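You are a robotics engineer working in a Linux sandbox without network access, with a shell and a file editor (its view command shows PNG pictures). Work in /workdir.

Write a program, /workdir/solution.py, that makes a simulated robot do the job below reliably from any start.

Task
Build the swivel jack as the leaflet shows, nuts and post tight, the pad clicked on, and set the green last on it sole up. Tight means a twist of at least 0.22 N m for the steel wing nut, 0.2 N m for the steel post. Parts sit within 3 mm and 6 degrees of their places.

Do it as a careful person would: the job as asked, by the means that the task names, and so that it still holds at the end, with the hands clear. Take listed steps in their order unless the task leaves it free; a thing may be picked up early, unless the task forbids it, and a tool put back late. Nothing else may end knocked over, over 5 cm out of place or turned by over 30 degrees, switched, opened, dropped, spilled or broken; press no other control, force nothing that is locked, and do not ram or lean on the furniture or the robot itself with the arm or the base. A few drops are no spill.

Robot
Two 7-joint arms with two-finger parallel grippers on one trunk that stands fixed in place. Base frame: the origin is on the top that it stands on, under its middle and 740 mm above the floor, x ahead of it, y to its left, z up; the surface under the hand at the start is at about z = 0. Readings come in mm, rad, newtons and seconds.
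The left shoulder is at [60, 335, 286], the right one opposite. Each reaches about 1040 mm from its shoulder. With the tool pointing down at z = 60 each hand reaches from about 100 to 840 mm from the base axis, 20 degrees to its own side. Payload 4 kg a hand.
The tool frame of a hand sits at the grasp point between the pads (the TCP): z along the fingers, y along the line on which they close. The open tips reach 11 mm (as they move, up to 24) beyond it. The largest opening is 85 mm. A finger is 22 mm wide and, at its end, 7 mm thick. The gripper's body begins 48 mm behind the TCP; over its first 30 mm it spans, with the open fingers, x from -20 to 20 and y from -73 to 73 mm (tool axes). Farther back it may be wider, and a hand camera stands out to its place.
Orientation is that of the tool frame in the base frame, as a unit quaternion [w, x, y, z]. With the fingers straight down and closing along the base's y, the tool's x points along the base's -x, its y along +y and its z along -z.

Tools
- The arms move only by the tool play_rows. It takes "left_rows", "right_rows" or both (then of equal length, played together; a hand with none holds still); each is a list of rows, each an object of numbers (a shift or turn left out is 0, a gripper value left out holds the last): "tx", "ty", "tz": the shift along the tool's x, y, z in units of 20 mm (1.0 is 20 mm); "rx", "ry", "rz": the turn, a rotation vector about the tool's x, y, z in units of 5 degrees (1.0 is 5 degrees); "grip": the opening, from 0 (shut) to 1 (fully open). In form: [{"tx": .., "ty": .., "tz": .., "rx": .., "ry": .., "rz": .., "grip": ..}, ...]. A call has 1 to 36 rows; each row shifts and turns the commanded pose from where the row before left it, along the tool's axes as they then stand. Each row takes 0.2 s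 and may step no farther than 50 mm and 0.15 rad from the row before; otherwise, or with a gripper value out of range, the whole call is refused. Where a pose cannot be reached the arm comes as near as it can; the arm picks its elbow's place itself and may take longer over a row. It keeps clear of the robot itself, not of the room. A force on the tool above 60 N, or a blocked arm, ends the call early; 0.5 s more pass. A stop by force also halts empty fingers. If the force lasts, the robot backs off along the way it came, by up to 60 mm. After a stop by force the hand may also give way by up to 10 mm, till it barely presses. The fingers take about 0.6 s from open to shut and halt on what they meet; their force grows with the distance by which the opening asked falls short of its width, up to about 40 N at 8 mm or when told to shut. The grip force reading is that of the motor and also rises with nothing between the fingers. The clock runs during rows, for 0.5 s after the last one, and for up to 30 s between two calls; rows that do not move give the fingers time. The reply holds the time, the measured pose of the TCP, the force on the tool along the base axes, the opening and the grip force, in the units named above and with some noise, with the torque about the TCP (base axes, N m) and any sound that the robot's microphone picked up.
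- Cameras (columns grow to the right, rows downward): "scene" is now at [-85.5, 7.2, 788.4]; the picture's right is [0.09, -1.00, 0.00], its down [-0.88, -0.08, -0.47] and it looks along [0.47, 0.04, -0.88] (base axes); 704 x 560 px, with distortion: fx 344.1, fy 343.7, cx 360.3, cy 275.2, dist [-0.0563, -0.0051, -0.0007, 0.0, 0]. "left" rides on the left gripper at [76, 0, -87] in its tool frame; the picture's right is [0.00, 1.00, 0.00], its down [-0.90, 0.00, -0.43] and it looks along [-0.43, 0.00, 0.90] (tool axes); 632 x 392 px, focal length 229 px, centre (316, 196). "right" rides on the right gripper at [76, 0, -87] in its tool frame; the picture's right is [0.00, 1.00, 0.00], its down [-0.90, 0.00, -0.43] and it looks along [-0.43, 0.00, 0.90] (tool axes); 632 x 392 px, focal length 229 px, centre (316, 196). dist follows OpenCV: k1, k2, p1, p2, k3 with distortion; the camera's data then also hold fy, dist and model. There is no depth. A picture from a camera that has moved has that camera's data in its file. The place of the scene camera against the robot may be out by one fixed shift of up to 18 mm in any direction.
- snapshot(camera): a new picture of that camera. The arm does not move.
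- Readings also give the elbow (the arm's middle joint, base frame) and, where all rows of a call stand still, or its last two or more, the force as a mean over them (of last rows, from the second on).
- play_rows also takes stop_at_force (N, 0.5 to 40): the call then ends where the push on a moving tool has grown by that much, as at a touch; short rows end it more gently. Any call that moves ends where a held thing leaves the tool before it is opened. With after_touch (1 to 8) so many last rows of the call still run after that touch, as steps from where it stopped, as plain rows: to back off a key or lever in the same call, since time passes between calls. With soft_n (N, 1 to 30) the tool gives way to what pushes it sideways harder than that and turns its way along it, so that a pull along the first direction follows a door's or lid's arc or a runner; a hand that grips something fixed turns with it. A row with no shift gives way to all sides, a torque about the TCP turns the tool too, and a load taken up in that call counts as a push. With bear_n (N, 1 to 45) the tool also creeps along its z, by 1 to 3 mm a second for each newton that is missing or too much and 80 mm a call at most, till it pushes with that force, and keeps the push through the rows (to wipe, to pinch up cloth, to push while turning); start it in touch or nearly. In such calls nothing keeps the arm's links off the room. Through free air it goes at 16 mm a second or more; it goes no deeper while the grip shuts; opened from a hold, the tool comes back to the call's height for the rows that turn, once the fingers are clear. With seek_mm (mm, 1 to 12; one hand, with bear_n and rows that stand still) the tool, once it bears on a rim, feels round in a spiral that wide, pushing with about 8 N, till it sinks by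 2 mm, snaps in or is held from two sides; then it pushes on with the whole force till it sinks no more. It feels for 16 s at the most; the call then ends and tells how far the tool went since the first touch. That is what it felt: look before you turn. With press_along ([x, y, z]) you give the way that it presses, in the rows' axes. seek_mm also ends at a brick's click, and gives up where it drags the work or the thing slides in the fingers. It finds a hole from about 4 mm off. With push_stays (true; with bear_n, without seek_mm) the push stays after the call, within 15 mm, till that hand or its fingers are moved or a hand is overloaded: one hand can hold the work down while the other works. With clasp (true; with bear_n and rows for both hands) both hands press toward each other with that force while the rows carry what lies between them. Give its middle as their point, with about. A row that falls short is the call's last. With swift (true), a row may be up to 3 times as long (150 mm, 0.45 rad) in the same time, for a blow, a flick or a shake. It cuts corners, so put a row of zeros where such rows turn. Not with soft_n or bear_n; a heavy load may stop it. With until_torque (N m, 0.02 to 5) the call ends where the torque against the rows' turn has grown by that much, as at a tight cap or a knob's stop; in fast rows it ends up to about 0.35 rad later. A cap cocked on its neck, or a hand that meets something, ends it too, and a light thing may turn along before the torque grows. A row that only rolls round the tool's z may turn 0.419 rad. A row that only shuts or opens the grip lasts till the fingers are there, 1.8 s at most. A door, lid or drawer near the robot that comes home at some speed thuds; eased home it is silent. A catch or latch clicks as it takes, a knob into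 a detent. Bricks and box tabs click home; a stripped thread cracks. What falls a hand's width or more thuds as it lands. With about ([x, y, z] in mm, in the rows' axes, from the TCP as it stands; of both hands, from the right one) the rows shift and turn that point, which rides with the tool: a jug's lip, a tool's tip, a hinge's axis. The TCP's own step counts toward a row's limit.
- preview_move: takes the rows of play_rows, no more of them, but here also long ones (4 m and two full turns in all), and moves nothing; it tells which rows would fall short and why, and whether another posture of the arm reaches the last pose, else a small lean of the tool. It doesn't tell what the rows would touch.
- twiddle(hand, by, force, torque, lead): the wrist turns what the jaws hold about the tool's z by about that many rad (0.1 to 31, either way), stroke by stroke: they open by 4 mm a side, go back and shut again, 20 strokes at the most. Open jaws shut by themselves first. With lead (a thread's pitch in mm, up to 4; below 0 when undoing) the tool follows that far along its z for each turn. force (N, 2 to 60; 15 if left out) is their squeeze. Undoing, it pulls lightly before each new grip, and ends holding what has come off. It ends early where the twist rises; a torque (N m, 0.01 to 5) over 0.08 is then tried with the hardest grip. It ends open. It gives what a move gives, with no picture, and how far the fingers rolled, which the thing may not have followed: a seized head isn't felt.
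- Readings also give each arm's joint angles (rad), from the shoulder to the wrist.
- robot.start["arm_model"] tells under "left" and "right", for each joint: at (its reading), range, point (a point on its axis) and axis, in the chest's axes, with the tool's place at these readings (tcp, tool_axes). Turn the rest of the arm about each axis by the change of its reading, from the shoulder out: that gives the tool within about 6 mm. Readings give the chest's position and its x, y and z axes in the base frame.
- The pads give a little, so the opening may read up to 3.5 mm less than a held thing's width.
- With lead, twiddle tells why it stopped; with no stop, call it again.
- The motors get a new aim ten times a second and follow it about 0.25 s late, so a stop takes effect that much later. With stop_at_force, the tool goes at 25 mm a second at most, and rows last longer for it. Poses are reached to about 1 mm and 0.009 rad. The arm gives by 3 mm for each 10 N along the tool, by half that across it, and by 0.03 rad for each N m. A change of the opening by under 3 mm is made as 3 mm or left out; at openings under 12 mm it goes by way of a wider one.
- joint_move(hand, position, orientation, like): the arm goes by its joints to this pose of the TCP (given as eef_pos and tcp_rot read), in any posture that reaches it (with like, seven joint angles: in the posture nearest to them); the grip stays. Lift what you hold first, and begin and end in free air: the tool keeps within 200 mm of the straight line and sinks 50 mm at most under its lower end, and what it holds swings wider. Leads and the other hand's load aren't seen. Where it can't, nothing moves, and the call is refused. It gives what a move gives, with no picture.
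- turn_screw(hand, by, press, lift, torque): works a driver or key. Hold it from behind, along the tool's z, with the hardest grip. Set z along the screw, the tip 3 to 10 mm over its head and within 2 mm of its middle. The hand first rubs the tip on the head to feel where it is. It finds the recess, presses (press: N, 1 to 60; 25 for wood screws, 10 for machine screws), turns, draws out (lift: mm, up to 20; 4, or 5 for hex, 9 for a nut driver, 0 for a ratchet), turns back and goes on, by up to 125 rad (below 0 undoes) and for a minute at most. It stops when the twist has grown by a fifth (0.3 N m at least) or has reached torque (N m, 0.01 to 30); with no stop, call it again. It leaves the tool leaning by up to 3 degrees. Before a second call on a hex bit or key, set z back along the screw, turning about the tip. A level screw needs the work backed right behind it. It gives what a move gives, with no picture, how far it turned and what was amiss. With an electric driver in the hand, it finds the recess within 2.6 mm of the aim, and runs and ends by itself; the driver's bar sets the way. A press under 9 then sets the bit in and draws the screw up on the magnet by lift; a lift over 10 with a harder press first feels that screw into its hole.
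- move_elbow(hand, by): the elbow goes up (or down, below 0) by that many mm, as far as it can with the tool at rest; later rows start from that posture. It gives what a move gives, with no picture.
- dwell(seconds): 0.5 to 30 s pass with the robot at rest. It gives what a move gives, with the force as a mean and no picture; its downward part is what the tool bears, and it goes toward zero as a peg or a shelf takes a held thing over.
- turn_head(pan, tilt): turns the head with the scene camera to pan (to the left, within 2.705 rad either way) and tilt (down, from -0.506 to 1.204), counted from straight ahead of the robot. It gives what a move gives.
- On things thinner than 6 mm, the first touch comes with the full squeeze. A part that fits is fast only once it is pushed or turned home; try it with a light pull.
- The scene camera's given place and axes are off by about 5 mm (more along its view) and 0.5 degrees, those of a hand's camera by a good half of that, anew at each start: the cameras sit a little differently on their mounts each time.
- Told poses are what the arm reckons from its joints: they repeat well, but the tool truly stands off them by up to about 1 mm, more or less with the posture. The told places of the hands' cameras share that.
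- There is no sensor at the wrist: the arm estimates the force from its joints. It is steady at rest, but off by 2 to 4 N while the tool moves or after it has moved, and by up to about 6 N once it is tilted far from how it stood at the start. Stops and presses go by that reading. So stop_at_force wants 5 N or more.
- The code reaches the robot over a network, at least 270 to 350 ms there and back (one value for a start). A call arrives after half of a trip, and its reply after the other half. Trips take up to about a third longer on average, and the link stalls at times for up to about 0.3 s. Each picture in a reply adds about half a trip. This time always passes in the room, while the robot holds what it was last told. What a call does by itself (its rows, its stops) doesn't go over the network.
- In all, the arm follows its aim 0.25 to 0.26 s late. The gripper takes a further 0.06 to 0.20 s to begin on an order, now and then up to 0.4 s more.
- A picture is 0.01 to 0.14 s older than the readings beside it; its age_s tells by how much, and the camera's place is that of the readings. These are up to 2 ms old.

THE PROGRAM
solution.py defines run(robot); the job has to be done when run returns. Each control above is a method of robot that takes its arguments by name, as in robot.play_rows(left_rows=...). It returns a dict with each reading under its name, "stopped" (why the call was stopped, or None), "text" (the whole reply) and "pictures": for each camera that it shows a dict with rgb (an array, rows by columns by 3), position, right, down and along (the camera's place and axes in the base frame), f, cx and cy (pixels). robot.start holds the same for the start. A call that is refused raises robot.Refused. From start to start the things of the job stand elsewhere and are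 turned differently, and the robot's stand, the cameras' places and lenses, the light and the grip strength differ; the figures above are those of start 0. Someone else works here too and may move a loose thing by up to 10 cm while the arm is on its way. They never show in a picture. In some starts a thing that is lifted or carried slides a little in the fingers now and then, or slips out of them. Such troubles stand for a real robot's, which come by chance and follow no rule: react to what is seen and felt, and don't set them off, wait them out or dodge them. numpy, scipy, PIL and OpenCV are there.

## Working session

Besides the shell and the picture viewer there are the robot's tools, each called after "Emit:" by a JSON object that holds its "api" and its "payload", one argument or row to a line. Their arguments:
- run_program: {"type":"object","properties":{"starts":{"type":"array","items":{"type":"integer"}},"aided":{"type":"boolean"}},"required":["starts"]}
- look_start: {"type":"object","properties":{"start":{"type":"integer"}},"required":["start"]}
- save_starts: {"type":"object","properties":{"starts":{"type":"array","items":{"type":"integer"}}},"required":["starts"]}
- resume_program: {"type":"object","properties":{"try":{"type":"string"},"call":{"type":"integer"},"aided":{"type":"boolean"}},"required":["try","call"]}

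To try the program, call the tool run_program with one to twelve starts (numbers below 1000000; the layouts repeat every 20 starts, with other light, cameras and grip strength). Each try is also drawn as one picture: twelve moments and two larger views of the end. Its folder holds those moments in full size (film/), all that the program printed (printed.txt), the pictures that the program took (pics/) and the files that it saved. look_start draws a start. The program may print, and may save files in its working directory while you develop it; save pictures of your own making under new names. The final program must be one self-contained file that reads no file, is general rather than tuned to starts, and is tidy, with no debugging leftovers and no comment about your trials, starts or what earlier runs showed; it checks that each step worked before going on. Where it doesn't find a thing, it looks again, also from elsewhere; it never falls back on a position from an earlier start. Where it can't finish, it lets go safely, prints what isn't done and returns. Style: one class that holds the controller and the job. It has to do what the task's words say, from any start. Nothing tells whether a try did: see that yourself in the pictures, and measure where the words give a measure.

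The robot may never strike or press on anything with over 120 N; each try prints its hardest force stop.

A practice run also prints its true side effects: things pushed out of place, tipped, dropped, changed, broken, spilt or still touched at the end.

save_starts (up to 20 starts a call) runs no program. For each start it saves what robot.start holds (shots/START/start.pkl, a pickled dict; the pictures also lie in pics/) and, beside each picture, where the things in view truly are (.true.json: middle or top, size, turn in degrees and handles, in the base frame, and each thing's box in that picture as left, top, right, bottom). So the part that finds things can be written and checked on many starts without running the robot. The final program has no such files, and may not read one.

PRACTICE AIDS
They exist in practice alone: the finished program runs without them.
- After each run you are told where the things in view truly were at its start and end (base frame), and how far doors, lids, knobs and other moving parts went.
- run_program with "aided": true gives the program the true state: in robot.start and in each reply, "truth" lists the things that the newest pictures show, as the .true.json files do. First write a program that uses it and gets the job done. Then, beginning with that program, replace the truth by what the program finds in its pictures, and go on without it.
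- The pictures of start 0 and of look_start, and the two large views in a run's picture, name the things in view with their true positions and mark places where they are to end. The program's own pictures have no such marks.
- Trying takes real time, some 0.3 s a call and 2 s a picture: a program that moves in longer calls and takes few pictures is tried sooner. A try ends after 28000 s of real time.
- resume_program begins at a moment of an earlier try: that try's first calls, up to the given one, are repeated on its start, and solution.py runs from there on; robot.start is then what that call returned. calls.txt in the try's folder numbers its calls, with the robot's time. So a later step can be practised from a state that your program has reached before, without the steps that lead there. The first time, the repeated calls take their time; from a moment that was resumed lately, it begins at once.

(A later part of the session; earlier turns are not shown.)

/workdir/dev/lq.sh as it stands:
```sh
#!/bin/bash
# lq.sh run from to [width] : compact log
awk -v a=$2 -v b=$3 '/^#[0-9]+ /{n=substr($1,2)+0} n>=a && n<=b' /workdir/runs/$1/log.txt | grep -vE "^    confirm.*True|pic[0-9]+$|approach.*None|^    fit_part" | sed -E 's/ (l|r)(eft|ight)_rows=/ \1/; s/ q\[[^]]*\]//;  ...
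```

```bash
cd /workdir; ls runs/015_start0/pics | wc -l; grep -E "=====" runs/015_start0/log.txt; dev/lq.sh 015_start0 120 244 150 | grep -vE "preview_move" | tail -62
```

```text
84
===== survey  done at call 35 t 60.7
===== fit_part index block done at call 53 t 103.8
===== fit_part spindle foot done at call 71 t 136.7
===== fit_part washer done at call 98 t 177.6
===== fit_part washer done at call 125 t 217.9
#174 t331 r11 p[196.2,132.0,117.3] F[0.3,0.7,0.6] Mz0.11 w38.0 
 regard wing nut still [0.1 0. 0.5] turn -0.6 sup 0.51
 refit_bed [1.8 -0. 0.6] yaw-0.08 sup0.56 True
 refit thread [-0. 0. -0.] sup0.31
#177 t336 r12 p[199.2,135.8,116.9] F[-0.5,-1.3,-0.1] Mz-0.09 w38.0 
#180 t340 r12 p[197.2,132.6,117.0] F[-0.7,0.6,-0.6] Mz0.01 w38.0 
 pinpoint moved [0.9 -0.1 0. ] share(tool) [-0.5 -1.1 -0. ] sup0.36
#181 t341 r3 p[198.5,131.6,84.7] F[-1.0,-0.1,1.4] Mz0.12 w38.0 
#182 t344 r8 sf=7 p[197.7,132.8,81.4] F[-1.6,-0.7,1.1] Mz0.08 w38.0 r7 FORCE
 lower h=10.2 of 11 off(tool) [0.8 0. ]
#183 t349 r18 bear_n=5 p[198.6,132.5,81.0] F[-5.1,0.6,4.8] Mz-0.03 w38.0 
#184 t350 r1 p[198.6,132.4,81.0] F[-5.2,2.1,1.3] Mz-0.07 w38.0 
#185 t351 r1 p[198.7,132.4,81.1] F[-5.0,3.4,-2.6] Mz-0.07 w38.0 
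#186 t352 r1 p[198.7,132.4,81.1] F[-4.6,4.6,-6.5] Mz-0.07 w38.0 
#187 t353 r1 p[198.7,132.4,81.1] F[-4.3,5.9,-10.6] Mz-0.07 w38.0 
#188 t354 r1 p[198.7,132.4,81.1] F[-4.8,4.1,-4.7] Mz-0.06 w38.0 
 holds_fast right -> True 
#189 t359 r10 p[199.9,131.3,80.1] F[-2.0,-0.1,-1.3] Mz-0.03 w46.8 
#191 t361 r1 p[200.0,132.3,80.7] F[-1.7,1.1,0.4] Mz-0.04 w38.0 
#192 t364 r8 ut=0.7 p[196.7,133.1,80.2] F[-5.6,-1.6,1.6] Mz0.16 w38.0 
#193 t369 r10 p[199.3,132.5,80.6] F[-2.0,-0.5,1.0] Mz-0.07 w46.8 
#195 t371 r1 p[199.0,132.6,80.2] F[-1.8,-1.0,0.9] Mz-0.04 w38.0 
#196 t374 r8 ut=0.7 p[197.5,132.8,79.8] F[-3.8,-1.1,0.4] Mz0.07 w38.0 
#197 t378 r10 p[199.3,133.1,79.2] F[-0.8,-0.7,0.6] Mz0.04 w46.8 
#199 t381 r1 p[199.0,132.7,79.3] F[-1.7,-0.4,1.0] Mz0.04 w38.0 
#200 t384 r8 ut=0.7 p[197.7,132.8,78.8] F[-2.4,-1.6,-0.6] Mz0.12 w38.0 
#201 t388 r10 p[198.2,132.4,78.9] F[-1.9,0.3,0.9] Mz-0.02 w46.8 
#203 t390 r1 p[198.4,132.7,79.2] F[-1.3,0.0,0.3] Mz-0.02 w38.0 
#204 t393 r8 ut=0.7 p[198.3,133.0,78.6] F[-0.5,-1.3,4.2] Mz0.09 w38.0 
#205 t397 r10 p[199.2,132.8,78.5] F[-1.4,0.1,-0.2] Mz-0.06 w46.8 
#207 t400 r1 p[198.7,132.7,78.4] F[-1.6,0.6,0.8] Mz-0.04 w38.0 
#208 t403 r8 ut=0.7 p[198.0,132.8,78.0] F[-1.5,-1.5,1.8] Mz0.01 w38.0 
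#209 t407 r10 p[198.0,132.7,77.5] F[-1.2,0.7,-0.7] Mz-0.04 w46.8 
#211 t409 r1 p[197.9,132.9,77.6] F[-0.8,0.3,-0.8] Mz-0.01 w38.0 
#212 t412 r8 ut=0.7 p[198.6,132.8,77.1] F[1.3,-0.3,1.0] Mz-0.06 w38.0 
#213 t416 r10 p[198.9,133.1,76.9] F[-2.8,-0.6,1.0] Mz-0.02 w46.8 
#215 t418 r1 p[198.6,132.8,76.9] F[-2.3,-0.6,1.4] Mz-0.02 w38.0 
#216 t421 r8 ut=0.7 p[198.1,132.7,76.2] F[0.0,-0.9,1.3] Mz0.04 w38.0 
#217 t425 r10 p[198.5,133.4,75.7] F[-2.2,0.3,0.4] Mz0.07 w46.8 
#219 t427 r1 p[198.1,132.9,76.4] F[-1.5,0.1,2.9] Mz0.05 w38.0 
#220 t431 r8 ut=0.7 p[198.4,132.4,75.8] F[1.2,-1.3,2.9] Mz0.15 w38.0 
#221 t434 r10 p[197.9,132.3,75.9] F[-1.3,-0.5,1.4] Mz-0.07 w46.8 
#223 t437 r1 p[197.9,132.8,75.6] F[-1.7,-0.4,0.6] Mz-0.07 w38.0 
#224 t440 r8 ut=0.7 p[198.6,132.7,74.9] F[0.8,0.9,2.9] Mz0.15 w38.0 
#225 t444 r10 p[198.5,132.8,74.5] F[0.0,0.7,0.2] Mz0.07 w46.8 
#227 t446 r1 p[198.3,132.7,74.9] F[-0.8,-0.5,0.1] Mz0.1 w38.0 
#228 t449 r8 ut=0.7 p[198.3,132.7,74.3] F[-1.2,-0.4,0.9] Mz0.0 w38.0 
#229 t453 r10 p[198.3,132.4,73.5] F[-1.1,0.2,0.1] Mz0.07 w46.8 
#231 t455 r1 p[198.1,132.8,74.0] F[-1.6,0.4,-0.4] Mz0.07 w38.0 
#232 t458 r8 ut=0.7 p[198.4,132.5,73.4] F[2.7,0.0,0.8] Mz0.22 w38.0 
#233 t462 r10 p[198.5,132.7,73.7] F[-0.4,0.1,0.1] Mz0.0 w46.8 
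#235 t464 r1 p[198.1,132.7,73.7] F[0.3,-0.3,1.6] Mz0.01 w38.0 
#236 t469 r8 ut=0.7 p[188.7,136.9,75.9] F[-1.2,-0.1,0.4] Mz0.02 w0.0 r8 the held thing left the tool
#237 t470 r2 p[188.6,137.3,76.0] F[-2.1,0.2,-0.2] Mz0.02 w0.0 
#238 t472 r1 p[189.6,137.4,77.0] F[0.7,1.3,2.6] Mz-0.01 w47.2 
 twist right -> 0.03 
#239 t474 r1 p[188.8,136.6,75.3] F[-3.7,-0.9,-2.1] Mz0.1 w0.0 
#240 t475 r1 p[190.3,137.3,76.8] F[0.8,2.2,3.5] Mz0.13 w48.4 
#241 t477 r3 p[188.5,136.7,135.7] F[-1.3,0.6,-1.4] Mz-0.03 w47.2 
#243 t482 r18 p[335.0,-639.4,290.2] F[-1.6,0.5,-0.2] Mz-0.09 w47.2 
#244 t485 move_elbow hand=right by=72.70068309407719 p[335.0,-639.5,290.3] F[-0.7,1.0,1.6] Mz-0.03 w47.2 
end 244 cpu 22.086396186
```

```bash
cd /workdir; grep -hE "regard|  held" runs/015_start[16]/log.txt | paste - - | sed -E 's/ +/ /g' | cut -c1-200
```

```text
 held index block w24.2 in_hand [ 1.8 0.1 14.9] seems [ 0.2 -0. -0.2] turn 0.1	 regard index block still [ 0.1 -0.4 0.7] turn -0.2 sup 0.49
 held spindle foot w51.9 in_hand [-3.4 0. -2.5] seems [-0.1 -0. 1.7] turn -0.1	 regard spindle foot SLID [1. 0.5 0.6] turn 0.1 sup 0.43
 held washer w21.8 in_hand [ 2. -0.5 19.6] seems [-1.6 -0. 2.4] turn -0.1	 regard washer still [-1. 0.2 1.6] turn -0.5 sup 0.52
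 held washer w21.8 in_hand [ 0.1 -0.3 16.2] seems [-0.2 -0.1 2.2] turn 1.0	 regard washer still [-0.5 0.3 0.3] turn -0.7 sup 0.64
 held wing nut w36.7 in_hand [-6. -0.1 14.1] seems [-0.8 -0. 0.9] turn -0.9	 held wing nut w37.8 in_hand [-0.9 0.1 25.7] seems [0.8 0. 0.6] turn -1.1
 regard wing nut still [-0.2 -0.7 0.1] turn 0.1 sup 0.53	 held wing nut w36.7 in_hand [-6.6 -0.4 14.5] seems [-0.6 -0. 0.7] turn -0.2
 held wing nut w37.8 in_hand [ 0.7 -0. 25.3] seems [ 1.1 -0. -0.4] turn -1.2	 regard wing nut still [-0.1 0.1 -0.1] turn -0.2 sup 0.48
 held bearing ring w39.8 in_hand [ 1.8 -0.5 22.1] seems [-2.1 0.2 3.2] turn -1.1	 regard bearing ring still [-0.4 0.4 0.7] turn -0.2 sup 0.52
 held swivel arm w35.9 in_hand [ -1.3 -0.9 -27.6] seems [-1.2 0.5 2.6] turn 1.6	 regard swivel arm still [-0.1 0.4 0.3] turn -0.2 sup 0.41
 held collar w32.0 in_hand [ 0.7 -0. 21.7] seems [-3.3 0.2 4.8] turn -2.5	 regard collar still [-0.9 -0.3 0.3] turn -0.1 sup 0.51
 held index pin w17.9 in_hand [-4. 0. 37.4] seems [ 0.2 -0.1 2.5] turn 4.0	 regard index pin still [ 0.8 0.1 -0.5] turn 0.2 sup 0.63
 held post w25.7 in_hand [ 0.3 -0.2 11.3] seems [-1.8 0.3 4.4] turn 0.9	 regard post still [-0.5 -0.4 1. ] turn -0.8 sup 0.51
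 held brass pin w10.1 in_hand [-2.5 -0.3 23.1] seems [ 0.4 -0.2 0.7] turn -2.8	 regard brass pin still [-0. 0.1 -0. ] turn 0.1 sup 0.55
 held sleeve w21.4 in_hand [ 1.1 -0.1 13.6] seems [-2.3 -0.1 2.2] turn -0.3	 regard sleeve still [-0. -0. 0.2] turn 0.3 sup 0.67
 held spacer w25.0 in_hand [ 0.1 -0.3 21.3] seems [-3.2 0. 4.6] turn -1.4	 regard spacer still [-0.9 -0. 1.6] turn -1.1 sup 0.59
 held spacer w24.6 in_hand [-0.3 -0. 20.6] seems [-2.5 0. 3.6] turn -1.1	 regard spacer still [-1.8 0.3 2.2] turn -1.0 sup 0.59
 held saddle w35.1 in_hand [ 0.2 0.2 16.2] seems [-1.2 0.1 1.9] turn -0.1	 regard saddle still [-0.6 -0.2 1.1] turn -0.0 sup 0.47
 held pad w33.9 in_hand [ 0.3 -0.1 19. ] seems [-3.7 0. 7.7] turn -3.3	 regard pad still [-0.7 -0.3 1.1] turn -0.7 sup 0.53
 held pad w33.9 in_hand [ 0.4 -0.1 18.7] seems [-3.5 0.2 8. ] turn -3.5	 regard pad still [-0.7 -0.3 1.2] turn -0.2 sup 0.53
 held pad w33.9 in_hand [ 0.4 -0.1 19.2] seems [-3.6 -0. 8.4] turn -3.3	 regard pad still [-1.2 0.1 1.4] turn -0.5 sup 0.52
 held pad w33.5 in_hand [ 0.7 0. 19.4] seems [-3.6 0.1 8.3] turn -3.1	 regard pad still [-0.9 -0.3 1.1] turn -0.2 sup 0.51
 held index block w24.0 in_hand [-0. 0.3 12.3] seems [ 0.3 0. -0.3] turn 0.6	 regard index block still [-0. 0.1 1. ] turn -0.2 sup 0.45
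 held spindle foot w51.8 in_hand [-3.7 0.2 -4. ] seems [-0.7 0.2 3.2] turn -0.5	 held spindle foot w51.8 in_hand [-1.1 0.2 -5.9] seems [-1.4 0.2 2.3] turn -1.0
 regard spindle foot still [-0.2 0.1 0.4] turn -0.2 sup 0.37	 held washer w22.1 in_hand [ 0.1 0.5 16.2] seems [-0.1 -0.1 1.8] turn 1.4
 regard washer still [-0.8 0.4 1.2] turn -2.3 sup 0.43	 held washer w22.1 in_hand [ 1.1 0.5 20.6] seems [0.7 0.2 2. ] turn -0.2
 regard washer still [ 1.1 0. -1.4] turn -0.3 sup 0.29	 held wing nut w37.1 in_hand [-6.4 0. 13.1] seems [ 1.2 0. -1. ] turn 1.0
 held wing nut w38.1 in_hand [ 1.1 0.1 25. ] seems [-0.5 0. 1.2] turn 0.9	 regard wing nut still [-0.5 -0.1 0.1] turn -1.6 sup 0.50
 held wing nut w38.1 in_hand [ 0.5 0.6 24.8] seems [0.3 0. 0.6] turn -1.0	 regard wing nut still [-1. -0.7 1.2] turn 0.8 sup 0.49
 held wing nut w38.1 in_hand [-6.4 0.6 16.8] seems [ 0.7 0.1 -0.9] turn -1.4	 held wing nut w38.1 in_hand [-0.3 0.7 25.2] seems [0.4 0. 0.9] turn -0.1
 regard wing nut still [-0.6 -0.2 0.3] turn -0.8 sup 0.35	 held bearing ring w39.7 in_hand [ 0.1 0.5 20.5] seems [-3. -0.2 4.1] turn -2.7
 regard bearing ring still [-0.6 0.2 0.6] turn 1.0 sup 0.40	 held swivel arm w35.8 in_hand [ -3.2 -0. -25.6] seems [-0.7 0.2 1.8] turn 1.1
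 regard swivel arm still [0.1 0. 0.5] turn 0.4 sup 0.40	 held collar w30.7 in_hand [ 1.5 0. 21.7] seems [-3.5 0.1 4.9] turn -2.8
 regard collar still [-1.2 0.6 1.1] turn -0.4 sup 0.50	 held index pin w17.6 in_hand [-19.3 0.6 15.1] seems [-0.3 -0. 0.8] turn 1.7
 held index pin w17.6 in_hand [-9.2 0.1 33.3] seems [ 0.2 -0. 0.1] turn 0.5	 regard index pin SLID [ 0.1 1.5 -0.2] turn 0.2 sup 0.65
 held post w25.9 in_hand [-0.9 -0.2 10.7] seems [-0.9 0.3 3.4] turn 1.3	 regard post still [-0.4 0.3 0.5] turn -0.9 sup 0.42
 held brass pin w9.9 in_hand [-0.4 0.1 21.9] seems [0.1 0.2 0.8] turn -2.9	 regard brass pin still [ 0. -0.2 0.1] turn -0.9 sup 0.50
 held sleeve w21.8 in_hand [ 0.8 0.6 10.3] seems [-1.2 -0. 1.7] turn 0.4	 regard sleeve still [0. 0.4 0.3] turn -0.2 sup 0.59
 held spacer w25.0 in_hand [ 5. 0.3 23.3] seems [-1.7 -0.1 2.8] turn 1.1	 regard spacer still [-1.6 -0.5 2.8] turn -0.8 sup 0.47
 held spacer w24.3 in_hand [ 0.6 0.5 21.6] seems [-2.8 0.1 3.8] turn -2.0	 regard spacer still [-0.4 -0.3 0.8] turn 1.6 sup 0.48
 held saddle w35.2 in_hand [ 0.1 0.4 16.8] seems [-0.5 0. 0.7] turn 0.3	 regard saddle still [-1.4 0.2 1.8] turn -0.1 sup 0.43
 held pad w33.9 in_hand [ 0.2 0.8 18.8] seems [-4.3 -0.4 7.6] turn -3.1	 regard pad still [-0.2 0.4 1.3] turn -0.1 sup 0.48
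 held pad w33.6 in_hand [ 0.1 -0.2 18.6] seems [-4. 0.5 7.3] turn -2.7	 regard pad still [-1.4 -0.1 1.7] turn -0.0 sup 0.48
 held pad w33.6 in_hand [ 0.5 0.9 18.9] seems [-3.8 -0.6 7.3] turn -3.2	 regard pad still [-1.1 0.3 1.8] turn -0.1 sup 0.46
 held pad w33.6 in_hand [-0.3 0.1 17.9] seems [ 0.7 0.4 -0.1] turn -6.8	 regard pad SLID [-5.1 0.4 9.7] turn 4.3 sup 0.47
```

```bash
cd /workdir; ls; ls runs | tail -20; wc -l src/*.py; cat dev/lq.sh
```

```text
dev
pics
runs
shots
solution.py
src
src_014
start0
states
view
012_start3
012_start4
012_start5
012_start8
013_start0
013_start1
013_start2
013_start3
013_start4
013_start5
013_start6
013_start8
014_start0
014_start1
014_start5
014_start6
015_start0
015_start1
015_start5
015_start6
  181 src/a_geo.py
  120 src/b_kit.py
  148 src/c_vis.py
   87 src/d_find.py
  165 src/e_arm.py
  344 src/g_class.py
  232 src/h_job.py
  489 src/i_put.py
   85 src/k_build.py
    4 src/z_run.py
 1855 total
#!/bin/bash
# lq.sh run from to [width] : compact log
awk -v a=$2 -v b=$3 '/^#[0-9]+ /{n=substr($1,2)+0} n>=a && n<=b' /workdir/runs/$1/log.txt | grep -vE "^    confirm.*True|pic[0-9]+$|approach.*None|^    fit_part" | sed -E 's/ (l|r)(eft|ight)_rows=/ \1/; s/ q\[[^]]*\]//; s/, /,/g; s/  +/ /g; s/ g[0-9.]+//; s/ c0//; s/ M\[[^,]*,[^,]*,([^]]*)\]/ Mz\1/; s/stopped in row ([0-9]+) \([a-z]* hand\):/r\1/; s/; the commanded pose.*//; s/stop_at_force/sf/; s/until_torque/ut/; s/the torque grew by the amount asked/TORQUE/; s/\[ /[/g; s/take <.*> ->/take ->/; s/ -?0\. -?0\. / /g' | cut -c1-${4:-170}
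```

```bash
cd /workdir; cat src/i_put.py
```

```text
    def take(self, thing, plan):
        """Grips the thing as planned, looks how it sits in the fingers and lifts it. False if they do not find it."""
        hand, start = plan.hand, self.aimed[plan.hand]
        above = shifted(plan.at, (start[2, 3] - plan.at[2, 3] - 5) * UP)
        self.follow(hand, between(start, above, 5, 4) + between(above, plan.at, 5), plan.opening, stop_at_force=9)
        if self.height_over(hand, plan.at) < 3:
            slip = apply(inverse(self.tool(hand)), plan.at[:3, 3]) * (1, 0, 1)
            self.set_opening(hand, 0)
            if -5 < self.width(hand) - plan.width < 3:
                view, tool, planned = self.look(hand), self.tool(hand), shifted(inverse(plan.grip), slip)
                seen = inverse(tool) @ fit(thing.shape, tool @ planned, [view], (1.5, 1, 0.3, 0.2, 1, 0.3),
                                           (6, 4, 3, 2, 2), axes=tool[:3, :3])
                if plan.pinpointed and (np.array(gap(seen, planned)) < (2.5, 4)).all():
                    seen = shifted(planned, (0, (seen - planned)[1, 3], 0))
                self.note_held(hand, thing, seen, view)
                self.rise(hand, 40, 15)
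                return self.holding(hand)
            self.set_opening(hand, plan.opening)
        self.shun(hand, plan.at)
        self.rise(hand, 60)
        return False

    def note_held(self, hand, thing, in_hand, view):
        thing.hand, thing.in_hand, thing.width, self.held[hand] = hand, in_hand, self.width(hand), thing
        thing.seems = self.seeming(hand, in_hand, view, (5, 4, 3, 2, 2))[1]

    def holding(self, hand):
        """Whether the hand still holds its thing as it took it. One that has fallen is forgotten, to be found anew."""
        thing = self.held[hand]
        if thing and self.width(hand) < thing.width - 4:
            self.set_opening(hand, 0)
            if self.width(hand) < 2:
                thing.T, self.held[hand] = self.tool(hand) @ thing.in_hand, None
                self.forget(thing)
            return False
        return thing is not None

    def carried(self):
        return [(thing.shape, self.tool(hand) @ thing.in_hand) for hand, thing in self.held.items() if thing]

    def seeming(self, hand, start, view, reaches):
        """The edge support and the pose in the hand that best fits the view, if the thing is free to slide."""
        shape, tool = self.held[hand].shape, self.tool(hand)
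        T = fit(shape, tool @ start, [view], (5, 1, 5, 0.2, 8, 0.3), reaches, axes=tool[:3, :3])
        return edge_support(shape, T, [view]), inverse(tool) @ T

    def regard(self, hand, view):
        """Follows the held thing if the view shows that it has slid in the fingers since it was last seen."""
        thing = self.held[hand]
        support, seems = self.seeming(hand, thing.seems, view, (3, 2, 2))
        rival, elsewhere = self.seeming(hand, thing.seems, view, (14, 10, 7, 5, 4, 3, 2, 2))
        if rival > 0.05 + 1.2 * support:
            seems = elsewhere
        before, after = (apply(T, thing.shape.corners) for T in (thing.seems, seems))
        if np.linalg.norm(np.cross(unit(before - CAMERA), after - before), axis=1).mean() > 0.9:
            thing.in_hand, thing.seems = seems @ inverse(thing.seems) @ thing.in_hand, seems

    def move_bed(self, T):
        self.bed.T = T
        for thing in self.things:
            if thing.built and thing is not self.bed:
                thing.T = T @ thing.on_bed

    def refit_bed(self, view):
        """Measures the bed again in a new view. False if it is not there."""
        others = self.obstacles(self.bed) + self.carried()
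        level = pose((*self.bed.T[:2, 3], self.fixtures[1][1][2, 3]), (0, 0, heading(self.bed.T[:3, 0])))
        T = fit(BED, level, [view], (1.5, 1.5, 0.3, 0.01, 0.01, 0.3), (5, 3, 2, 2), others)
        if edge_support(BED, T, [view], others) < 0.3:
            far = fit(BED, level, [view], (15, 15, 0.3, 0.01, 0.01, 10), (24, 18, 12, 8, 5, 3, 2, 2), others)
            T = max((T, far), key=lambda T: edge_support(BED, T, [view], others) - 0.06 * (T is far))
        self.move_bed(T)
        return edge_support(BED, T, [view], others) > 0.2

    def refit(self, view, thing):
        """Measures a built part again where it sits on the bed. The swivel arm may have swung round."""
        if thing is self.bed:
            return
        shape, others, T = thing.shape, self.in_front_of(thing), self.bed.T @ thing.on_bed
        if thing.name == "swivel arm" and edge_support(shape, T, [view], others) < 0.2:
            T = T @ spin(max(range(-60, 61), key=lambda turn: edge_support(shape, T @ spin(turn), [view], others)
                             - 0.08 * bool(turn)))
        thing.T = fit(shape, T, [view], (0.4, 0.4, 0.02, 0.01, 0.01, 0.5), (3, 2, 2), others)
        thing.on_bed = inverse(self.bed.T) @ thing.T

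    def in_front_of(self, thing):
        return self.carried() + (self.obstacles(thing) if self.knows(thing) else [])

    def find_bed_again(self, hand):
        view = self.look_at(hand, self.bed.T[:3, 3], distance=330)
        T = self.find_bed(view) if view and not self.refit_bed(view) else None
        if T is not None:
            self.move_bed(T @ spin(180 * (gap(T, self.bed.T)[1] > 90)))

    def aim(self, hand, place, seat):
        """Looks at the held thing over its place. Returns the tool's pose that seats it, or None."""
        thing, base = self.held[hand], place.on
        goal = seat @ inverse(thing.in_hand)
        over = self.hover(hand, goal, place.entry + 36)
        if not self.travel(hand, over, [goal, *rolled(goal, place.sweep, 60)]) or not self.holding(hand):
            return None
        if not base:
            return goal
        view = self.look(hand)
        self.regard(hand, view)
        if not self.refit_bed(view):
            self.find_bed_again(hand)
            return None
        self.refit(view, base)
        if place.fine and slant_of(goal) < 15:
            forward = unit(self.tool(hand)[:3, 0] * (1, 1, 0))
            T, share = self.pinpoint(hand, base.shape, base.T, view, lambda: self.in_front_of(base))
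            base.T = shifted(T, -(share @ forward) * forward)
        exact = place.seats()[0]
        turn = yaw_between(exact, self.tool(hand) @ thing.in_hand)
        if place.keyed:
            turn = place.keyed * round(turn / place.keyed)
        return pose(exact[:3, 3], (spin(turn) @ exact)[:3, :3]) @ inverse(thing.in_hand) if self.holding(hand) else None

    def centre(self, hand, goal):
        """Takes out what the tool is off sideways from the goal."""
        off = (goal - self.tool(hand))[:3, 3] * (1, 1, 0)
        if 0.25 < np.linalg.norm(off) < 2:
            self.glide(hand, shifted(self.aimed[hand], off))

    def lower(self, hand, goal, entry, end, force):
        """Lowers the held thing until the tool is `end` above the goal or meets something."""
        if not self.glide(hand, shifted(goal, (entry + 3) * UP), 12):
            off = 0.5 * (goal - self.tool(hand))[:3, 3] * (1, 1, 0)
            inside, last = (shifted(goal, off + z * UP) for z in (max(entry - 4, end), end))
            self.follow(hand, between(self.aimed[hand], inside, 1.2) + between(inside, last, 5), stop_at_force=force)

    def height_over(self, hand, goal):
        return self.tool(hand)[2, 3] - goal[2, 3]

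    def press(self, hand, force, **options):
        """Pushes straight down with that force."""
        return self.follow(hand, [self.aimed[hand]] * 3, bear_n=force,
                           press_along=(-self.aimed[hand][2, :3]).tolist(), **options)

    def unload(self, hand):
        self.rise(hand, GIVE * self.force(hand)[2])

    def slide_in(self, hand, place, goal):
        """Slides the held thing onto its shaft or into its hole, feeling for it if need be."""
        self.lower(hand, goal, place.entry, -0.7, 9)
        nearly = min(6, place.entry / 2)
        for width in (4, 6):
            if self.height_over(hand, goal) > nearly and self.holding(hand):
                self.rise(hand, 2)
                self.press(hand, 14, seek_mm=width)
        return self.height_over(hand, goal) < nearly and self.holding(hand)

    def start_in(self, hand, place, goal):
        """Just starts the held thing in its hole or on its stud, from where it slides down by itself.

        Where it meets the rim it is lifted and tried a little aside, mostly in the direction that the camera tells worst.
        """
        axes = spin(heading(goal[:3, 1]))[:3, [1, 0]]
        for aside in ((0, 0), (1.6, 0), (-1.6, 0), (3.2, 0), (-3.2, 0), (0.8, 1.4), (-0.8, -1.4), (-0.8, 1.4), (0.8, -1.4)):
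            spot = shifted(goal, axes @ aside)
            self.lower(hand, spot, place.entry, place.drop, 6)
            if not self.holding(hand):
                break
            if self.height_over(hand, spot) < (place.drop + place.entry) / 2 + 0.4:
                self.centre(hand, spot)
                return True
            self.rise(hand, place.entry + 4 - (self.aimed[hand] - spot)[2, 3])
        return False

    def click_on(self, hand, place, goal):
        """Puts the held thing on its peg and presses harder and harder until it is heard to snap."""
        first = len(self.sounds)
        if self.slide_in(hand, place, goal):
            for force in (15, 28, 45):
                if "snap" not in " ".join(self.sounds[first:]):
                    self.press(hand, force)
            self.unload(hand)
        return "snap" in " ".join(self.sounds[first:]) and self.holding(hand)

    def set_down(self, hand, place, goal):
        self.lower(hand, goal, 4, place.drop / 2 - 0.5, 6)
        return self.holding(hand)

    def holds_fast(self, hand):
        """Whether the held thing withstands a light pull."""
        start = self.tool(hand)
        for _ in range(5):
            if self.force(hand)[2] > -7 and self.height_over(hand, start) < 3.5:
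                self.rise(hand, 2)
        fast = self.force(hand)[2] < -7 and self.holding(hand)
        self.rise(hand, GIVE * self.force(hand)[2] - self.height_over(hand, start))
        return fast

    def twist(self, hand):
        """The torque that the fingers were holding, found by opening them."""
        before = self.reading[hand + "_moment"][2]
        self.set_opening(hand, self.held[hand].width + 8)
        return before - self.reading[hand + "_moment"][2]

    def regrip(self, hand, thread):
        """Opens, rolls back by half a turn and grips again. Returns how far the next stroke can go, if at all."""
        thing = self.held[hand]
        start = pose(thread.at, upright(self.aimed[hand])[:3, :3])
        if self.follow(hand, [self.aimed[hand], start, *rolled(start, -180)], thing.width + 8):
            return 0
        self.raise_elbow(hand, 130)
        if np.linalg.norm(self.tool(hand)[:3, 3] - thread.at) > 1.8:
            self.aimed[hand] = self.tool(hand)
            self.glide(hand, pose(thread.at, self.aimed[hand][:3, :3]))
        start = self.aimed[hand]
        for angle in (180, 165, 195, 150, 210):
            if self.in_reach(hand, [start, *rolled(start, angle, 45), *rolled(start @ spin(angle), -180, 45)]):
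                self.set_opening(hand, 0)
                return angle
        return 0

    def wind(self, hand, thread, angle, step, **options):
        """Turns the gripped thing clockwise along its thread. Returns the part of the angle that is left."""
        start, first = self.aimed[hand], self.tool(hand)
        turns = rolled(start, angle, step)
        sinking = np.linspace(0, -LEAD * angle / 360, len(turns) + 1)[1:]
        self.follow(hand, [shifted(T, z * UP) for T, z in zip(turns, sinking)], **options)
        done = (90 - yaw_between(first, self.tool(hand))) % 360 - 90
        thread.at[2] = max(thread.at[2] - LEAD * done / 360, thread.lowest)
        if done > 140:
            thread.at[:2] += 0.4 * ((first + self.tool(hand))[:2, 3] / 2 - thread.at[:2])
        return angle - done

    def screw_on(self, hand, place, goal):
        """Starts the held thing on its thread, runs it down in half turns and tightens it."""
        thing = self.held[hand]
        self.lower(hand, goal, place.entry, 0, 7)
        for attempt in range(3):
            turning = rolled(self.aimed[hand] @ thing.in_hand, -place.sweep, 10)
            if self.follow(hand, [T @ inverse(thing.in_hand) for T in turning], bear_n=5):
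                return False
            thread = Record(at=np.r_[(goal @ thing.in_hand)[:2, 3], self.tool(hand)[2, 3]], lowest=goal[2, 3] - 0.5)
            if self.holds_fast(hand):
                return self.tighten(hand, thread)
            if attempt == 2 or not self.holding(hand) or not self.regrip(hand, thread):
                break
        return False

    def tighten(self, hand, thread):
        """Runs the thing down its thread in half turns, slowly at the end, until it withstands the twist."""
        thing, left = self.held[hand], 0
        for _ in range(40):
            if left < 10:
                left = self.regrip(hand, thread)
            else:
                self.set_opening(hand, 0)
            if abs(self.width(hand) - thing.width) > 4:
                break
            close = thread.at[2] < thread.lowest + 3
            left = self.wind(hand, thread, left, 5 if close else 23, until_torque=0.4 if close else 0.7)
            if close or left > 10:
                left -= 4 - self.wind(hand, thread, 4, 2)
                if self.twist(hand) > TIGHT:
                    return True
        self.let_go(hand, 60)
        raise RuntimeError(f"the {thing.name} could not be tightened")

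    def lock_arm(self, pin, hand, T):
        """Takes the index pin from above and swings the arm with it, until it sinks into the block's middle hole."""
        arm = next(thing for thing in self.things if thing.name == "swivel arm")
        home = pose((SPINDLE, 0, 36))
        grips = [(hand, pose((INDEX - SPINDLE, 0, 42 + finger_tip(18))) @ pointing_down(yaw)) for hand in HANDS for yaw in (0, 180)]
        grips.sort(key=lambda pair: strain_at(pair[0], arm.T @ pair[1]) + overwound(pair[0], arm.T @ pair[1])
                   + 0.5 * (pair[0] != hand))
        pin.T = T
        for hand, grip in grips:
            self.make_way(hand)
            if not self.travel(hand, shifted(arm.T @ grip, 55 * UP), [shifted(arm.T @ grip, -16 * UP)], FULLY_OPEN):
                continue
            view = self.look(hand)
            self.refit_bed(view)
            self.refit(view, arm)
            swivel = yaw_between(self.bed.T, arm.T)
            arc = [self.bed.T @ home @ spin(turn) @ grip for turn in np.linspace(swivel, 0, 2 + int(abs(swivel) / 3))]
            goal = shifted(arc[-1], -16 * UP)
            self.follow(hand, between(self.aimed[hand], arc[0], 5), 45, stop_at_force=9)
            self.set_opening(hand, 0)
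            if self.width(hand) > 10:
                self.follow(hand, arc[1:] + between(arc[-1], goal, 2), stop_at_force=9)
                if self.height_over(hand, goal) > 8:
                    self.press(hand, 10, seek_mm=3)
                self.set_opening(hand, 30)
            self.rise(hand, 60)
            if self.seated(pin, hand, self.bed.T @ pose((INDEX, 0, 20))):
                arm.on_bed = home
                self.move_bed(self.bed.T)
                return True
        return False

    def let_go(self, hand, rise):
        thing = self.held[hand]
        thing.T = self.settled(thing.shape, self.levelled(thing.shape, self.tool(hand) @ thing.in_hand))
        thing.hand, thing.views, self.held[hand] = None, [], None
        self.set_opening(hand, thing.width + 9)
        self.rise(hand, rise)

    def seated(self, thing, hand, T):
        """Looks, if need be from another side, whether the thing sits at T, and if so counts it as built."""
        thing.on_bed = inverse(self.bed.T) @ T
        for again in (False, True):
            view = self.look_at(hand, T[:3, 3], distance=200 + thing.shape.radius) if again else self.look(hand)
            if view is not None:
                thing.built = True
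                self.refit_bed(view)
                self.refit(view, thing)
                thing.built = edge_support(thing.shape, thing.T, [view], self.obstacles(thing)) > 0.16
                if thing.built:
                    return True
        return False

    def deliver(self, hand, seat, place):
        """Puts the held thing in the place. If that fails, the hand may still hold it."""
        thing = self.held[hand]
        for _ in range(3):
            goal = self.aim(hand, place, seat)
            if goal is not None:
                seat = goal @ thing.in_hand
                if slant_of(goal) > place.slant + 5:
                    break
                if place.fix(hand, place, goal):
                    turn = spin(yaw_between(goal, self.tool(hand)))
                    self.let_go(hand, place.entry - place.drop + 45)
                    return not place.on or place.finish(thing, hand, pose(seat[:3, 3], (turn @ seat)[:3, :3]))
                self.rise(hand, place.entry + 15, 5)
                if place.fine:
                    break
            if not self.holding(hand):
                break
            grip = inverse(thing.in_hand)
            self.shun(hand, seat @ grip)
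            seat = (self.landing(hand, thing, place, grip, thing.width, self.tool(hand)) or (0, seat))[1]
        return False

    def put_down(self, hand):
        """Sets what the hand holds, if anything, on a free spot of the board, about as it hangs in the hand."""
        self.holding(hand)
        thing = self.held[hand]
        if thing is None:
            return
        T = self.levelled(thing.shape, self.tool(hand) @ thing.in_hand)
        for spot in self.free_spots(thing):
            goal = self.settled(thing.shape, shifted(T, spot - apply(T, thing.shape.middle))) @ inverse(thing.in_hand)
            if self.travel(hand, self.hover(hand, goal, 25), [goal]):
                break
        lowest = apply(self.tool(hand) @ thing.in_hand, thing.shape.corners)[:, 2].min()
        self.glide(hand, shifted(self.aimed[hand], -lowest * UP), 4, stop_at_force=7)
        self.let_go(hand, 60)

    def room_around(self, thing, spot):
        """How far a spot is from the other things, from a step in its floor and from where the robot is in the way."""
        level = self.floor_under(spot[None])
        steps = [far for far in range(5, 60, 5) if np.ptp(np.r_[level, self.floor_under(spot + turned((far, 0)))]) > 2]
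        spans = [np.linalg.norm((apply(T, shape.skin) - spot)[:, :2], axis=1).min() - 70 * (shape is TRUNK)
                 for shape, T in self.obstacles(thing) if shape is not BOARD]
        return min(60, *steps, *spans)

    def nudge(self, thing):
        """Drags a thing that no grip serves, under the shut fingertips, to where there is more room."""
        body, others = apply(thing.T, thing.shape.solids[0].corners), self.obstacles(thing)
        top = np.r_[body.mean(0)[:2], apply(thing.T, thing.shape.corners)[:, 2].max()]
        level, least = self.floor_under(top[None]), min(1, clearance(thing.shape, shifted(thing.T, 2 * UP), others) - 0.3)
        moves = [far * spin(way)[:3, 0] for far in (30, 60, 100) for way in range(0, 360, 20)]
        moves.sort(key=lambda move: np.linalg.norm(move) / 10 + np.linalg.norm((top + move)[:2] - (330, 0)) / 20
                   - self.room_around(thing, top + move))
        move = next((move for move in moves if all(
            self.floor_under(top[None] + share * move) == level
            and clearance(thing.shape, shifted(thing.T, share * move + 2 * UP), others) > least
            for share in np.linspace(0.1, 1, 10))), None)
        if move is None:
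            return
        options = []
        for hand, yaw, lean in product(HANDS, range(0, 360, 30), (0, 12, -12, 24, -24)):
            T = shifted(pointing_down(yaw, lean), top) @ pose((0, 0, -finger_tip(0)))
            options.append((strain_at(hand, T, shifted(T, move)) + overwound(hand, T) + abs(lean) / 15, hand, T))
        options = [(cost, hand, shifted(T, 3 * UP)) for cost, hand, T in options if cost < 6 and all(
            self.fits_at(hand, shifted(T, share * move + 3 * UP), 0, others, (0, 40)) for share in (0, 0.5, 1))]
        for _ in range(8 * bool(options)):
            _, hand, T = min(options, key=lambda option: option[0] + self.wariness(*option[1:]))
            self.make_way(hand)
            if self.travel(hand, shifted(T, 40 * UP), [T, shifted(T, move)], 0):
                self.lower(hand, T, 6, -15, 6)
                self.follow(hand, between(self.aimed[hand], shifted(self.aimed[hand], move), 5), bear_n=7,
                            press_along=(-T[2, :3]).tolist())
                self.rise(hand, 60)
                thing.T = shifted(thing.T, move)
                return
            self.shun(hand, T)

    # ------------------------------------------------------------ places

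    def place(self, seats, **more):
        """Where a part can go: its seats, the turn between alike ones (0: any), and how it is put there."""
        usual = dict(on=None, keyed=0, entry=0, drop=0, slant=51, sweep=0, fine=False, fix=self.slide_in, finish=self.seated)
        return Record(seats=seats, **{**usual, **more})

    def place_on(self, base, x, y, z, entry, offset=np.eye(4), **more):
        """A place over a point of a built part, z above the bed's underside, reached `entry` below first touch."""
        def seats():
            return [pose((*apply(base.T, (x, y, 0))[:2], self.bed.T[2, 3] + z), self.bed.T[:3, :3]) @ offset]
        return self.place(seats, on=base, entry=entry, **more)

    def thread_tip(self, base, *at):
        T = base.T @ pose(at)
        return Record(name="thread", shape=THREAD_TIP, T=T, on_bed=inverse(self.bed.T) @ T)

    def free_spots(self, thing):
        """A few spots on the board with room around them for the thing and a hand, and last its own."""
        shape, others, apart = thing.shape, self.obstacles(thing)[2:], []
        spots = [apply(self.bed.T, (x, y, 0)) for x in range(-330, 331, 30) for y in range(-45, 166, 30)]
        spots = [(min(np.linalg.norm((apply(T, other.skin) - spot)[:, :2], axis=1).min() for other, T in others), spot)
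                 for spot in spots if np.allclose(self.floor_under(spot + turned((shape.radius + 12, 0))), 12, atol=2)]
        spots.sort(key=lambda pair: np.linalg.norm(pair[1][:2] - (380, 0)) / 12 - min(pair[0], shape.radius + 55))
        for room, spot in spots:
            if len(apart) < 4 and room > shape.radius + 12 and all(np.linalg.norm(spot - other) > 80 for other in apart):
                apart.append(spot)
        return [*apart, apply(thing.T, shape.middle)]

    def leading_to(self, place, thing, poses):
        """Those of the poses from which the thing could be taken to the place with little trouble."""
        actual, rated = thing.T, []
        for T in poses:
            thing.T = T
            rated += [(plan.cost, T) for plan in islice(self.plans(thing, place), 1)]
        thing.T = actual
        return [T for cost, T in rated if cost < min(cost for cost, _ in rated) + 1.5]

    def resting_places(self, thing, place):
        """Places on the board from which the thing is easier to take: standing, or else lying another way."""
        shape, spots = thing.shape, self.free_spots(thing)

        def laid(turns):
            return [self.settled(shape, pose(spot) @ turn @ pose(-shape.middle)) for turn in turns for spot in spots]
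        if thing.name != "index pin":
            standing = self.leading_to(place, thing, laid(map(spin, range(0, shape.period or 1, 30))))
            if standing and thing.name == "wing nut" and tilt_of(thing.T) > 45:
                for lean in (24, 33):  # it is let go leaning on its rim, and tips upright
                    leaning = [self.settled(shape, T @ pose(turn=(lean, 0, 0))) for T in standing]
                    place = self.place(lambda seats=leaning: seats, keyed=180, drop=3, slant=93 - lean, fix=self.set_down)
                    yield place
            elif standing:
                place = self.place(lambda: standing, keyed=shape.period, fix=self.set_down)
                yield place
        if tilt_of(thing.T) > 45:
            level = self.levelled(shape, self.aliases(thing)[0])
            lying = self.leading_to(place, thing, laid(spin(yaw - heading(level[:3, 2])) @ pose(turn=level[:3, :3])
                                                       for yaw in range(0, 360, 45)))
            if lying:
                yield self.place(lambda: lying, keyed=360, drop=2, fix=self.set_down)

    def fetch(self, name, place, near):
        """Picks up a part of that name in a grip that suits the place, by way of the board if no one grip serves."""
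        stuck = False
        for _ in range(12):
            for hand in HANDS:
                self.put_down(hand)
            thing = self.loose(name, near)
            for target in chain([place], self.resting_places(thing, place)):
                plan = self.approach(thing, target)
                if plan or not self.knows(thing):
                    break
            if plan and self.take(thing, plan):
                if target is place:
                    return thing, plan
                self.deliver(plan.hand, plan.seat, target)
                stuck = False
            elif self.knows(thing) and thing.hand is None:
                if stuck:
                    self.nudge(thing)
                self.forget(thing)
                stuck = not stuck
            near = apply(thing.T, thing.shape.middle)
        raise RuntimeError(f"the {name} could not be picked up")

    def fit_part(self, name, place):
        """Fetches a part of that name and puts it in its place."""
        near = None
        for _ in range(4):
            thing, plan = self.fetch(name, place, near)
            if self.deliver(plan.hand, plan.seat, place):
                return thing
            near = apply(thing.T, thing.shape.middle)
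        raise RuntimeError(f"the {name} could not be put in its place")
```

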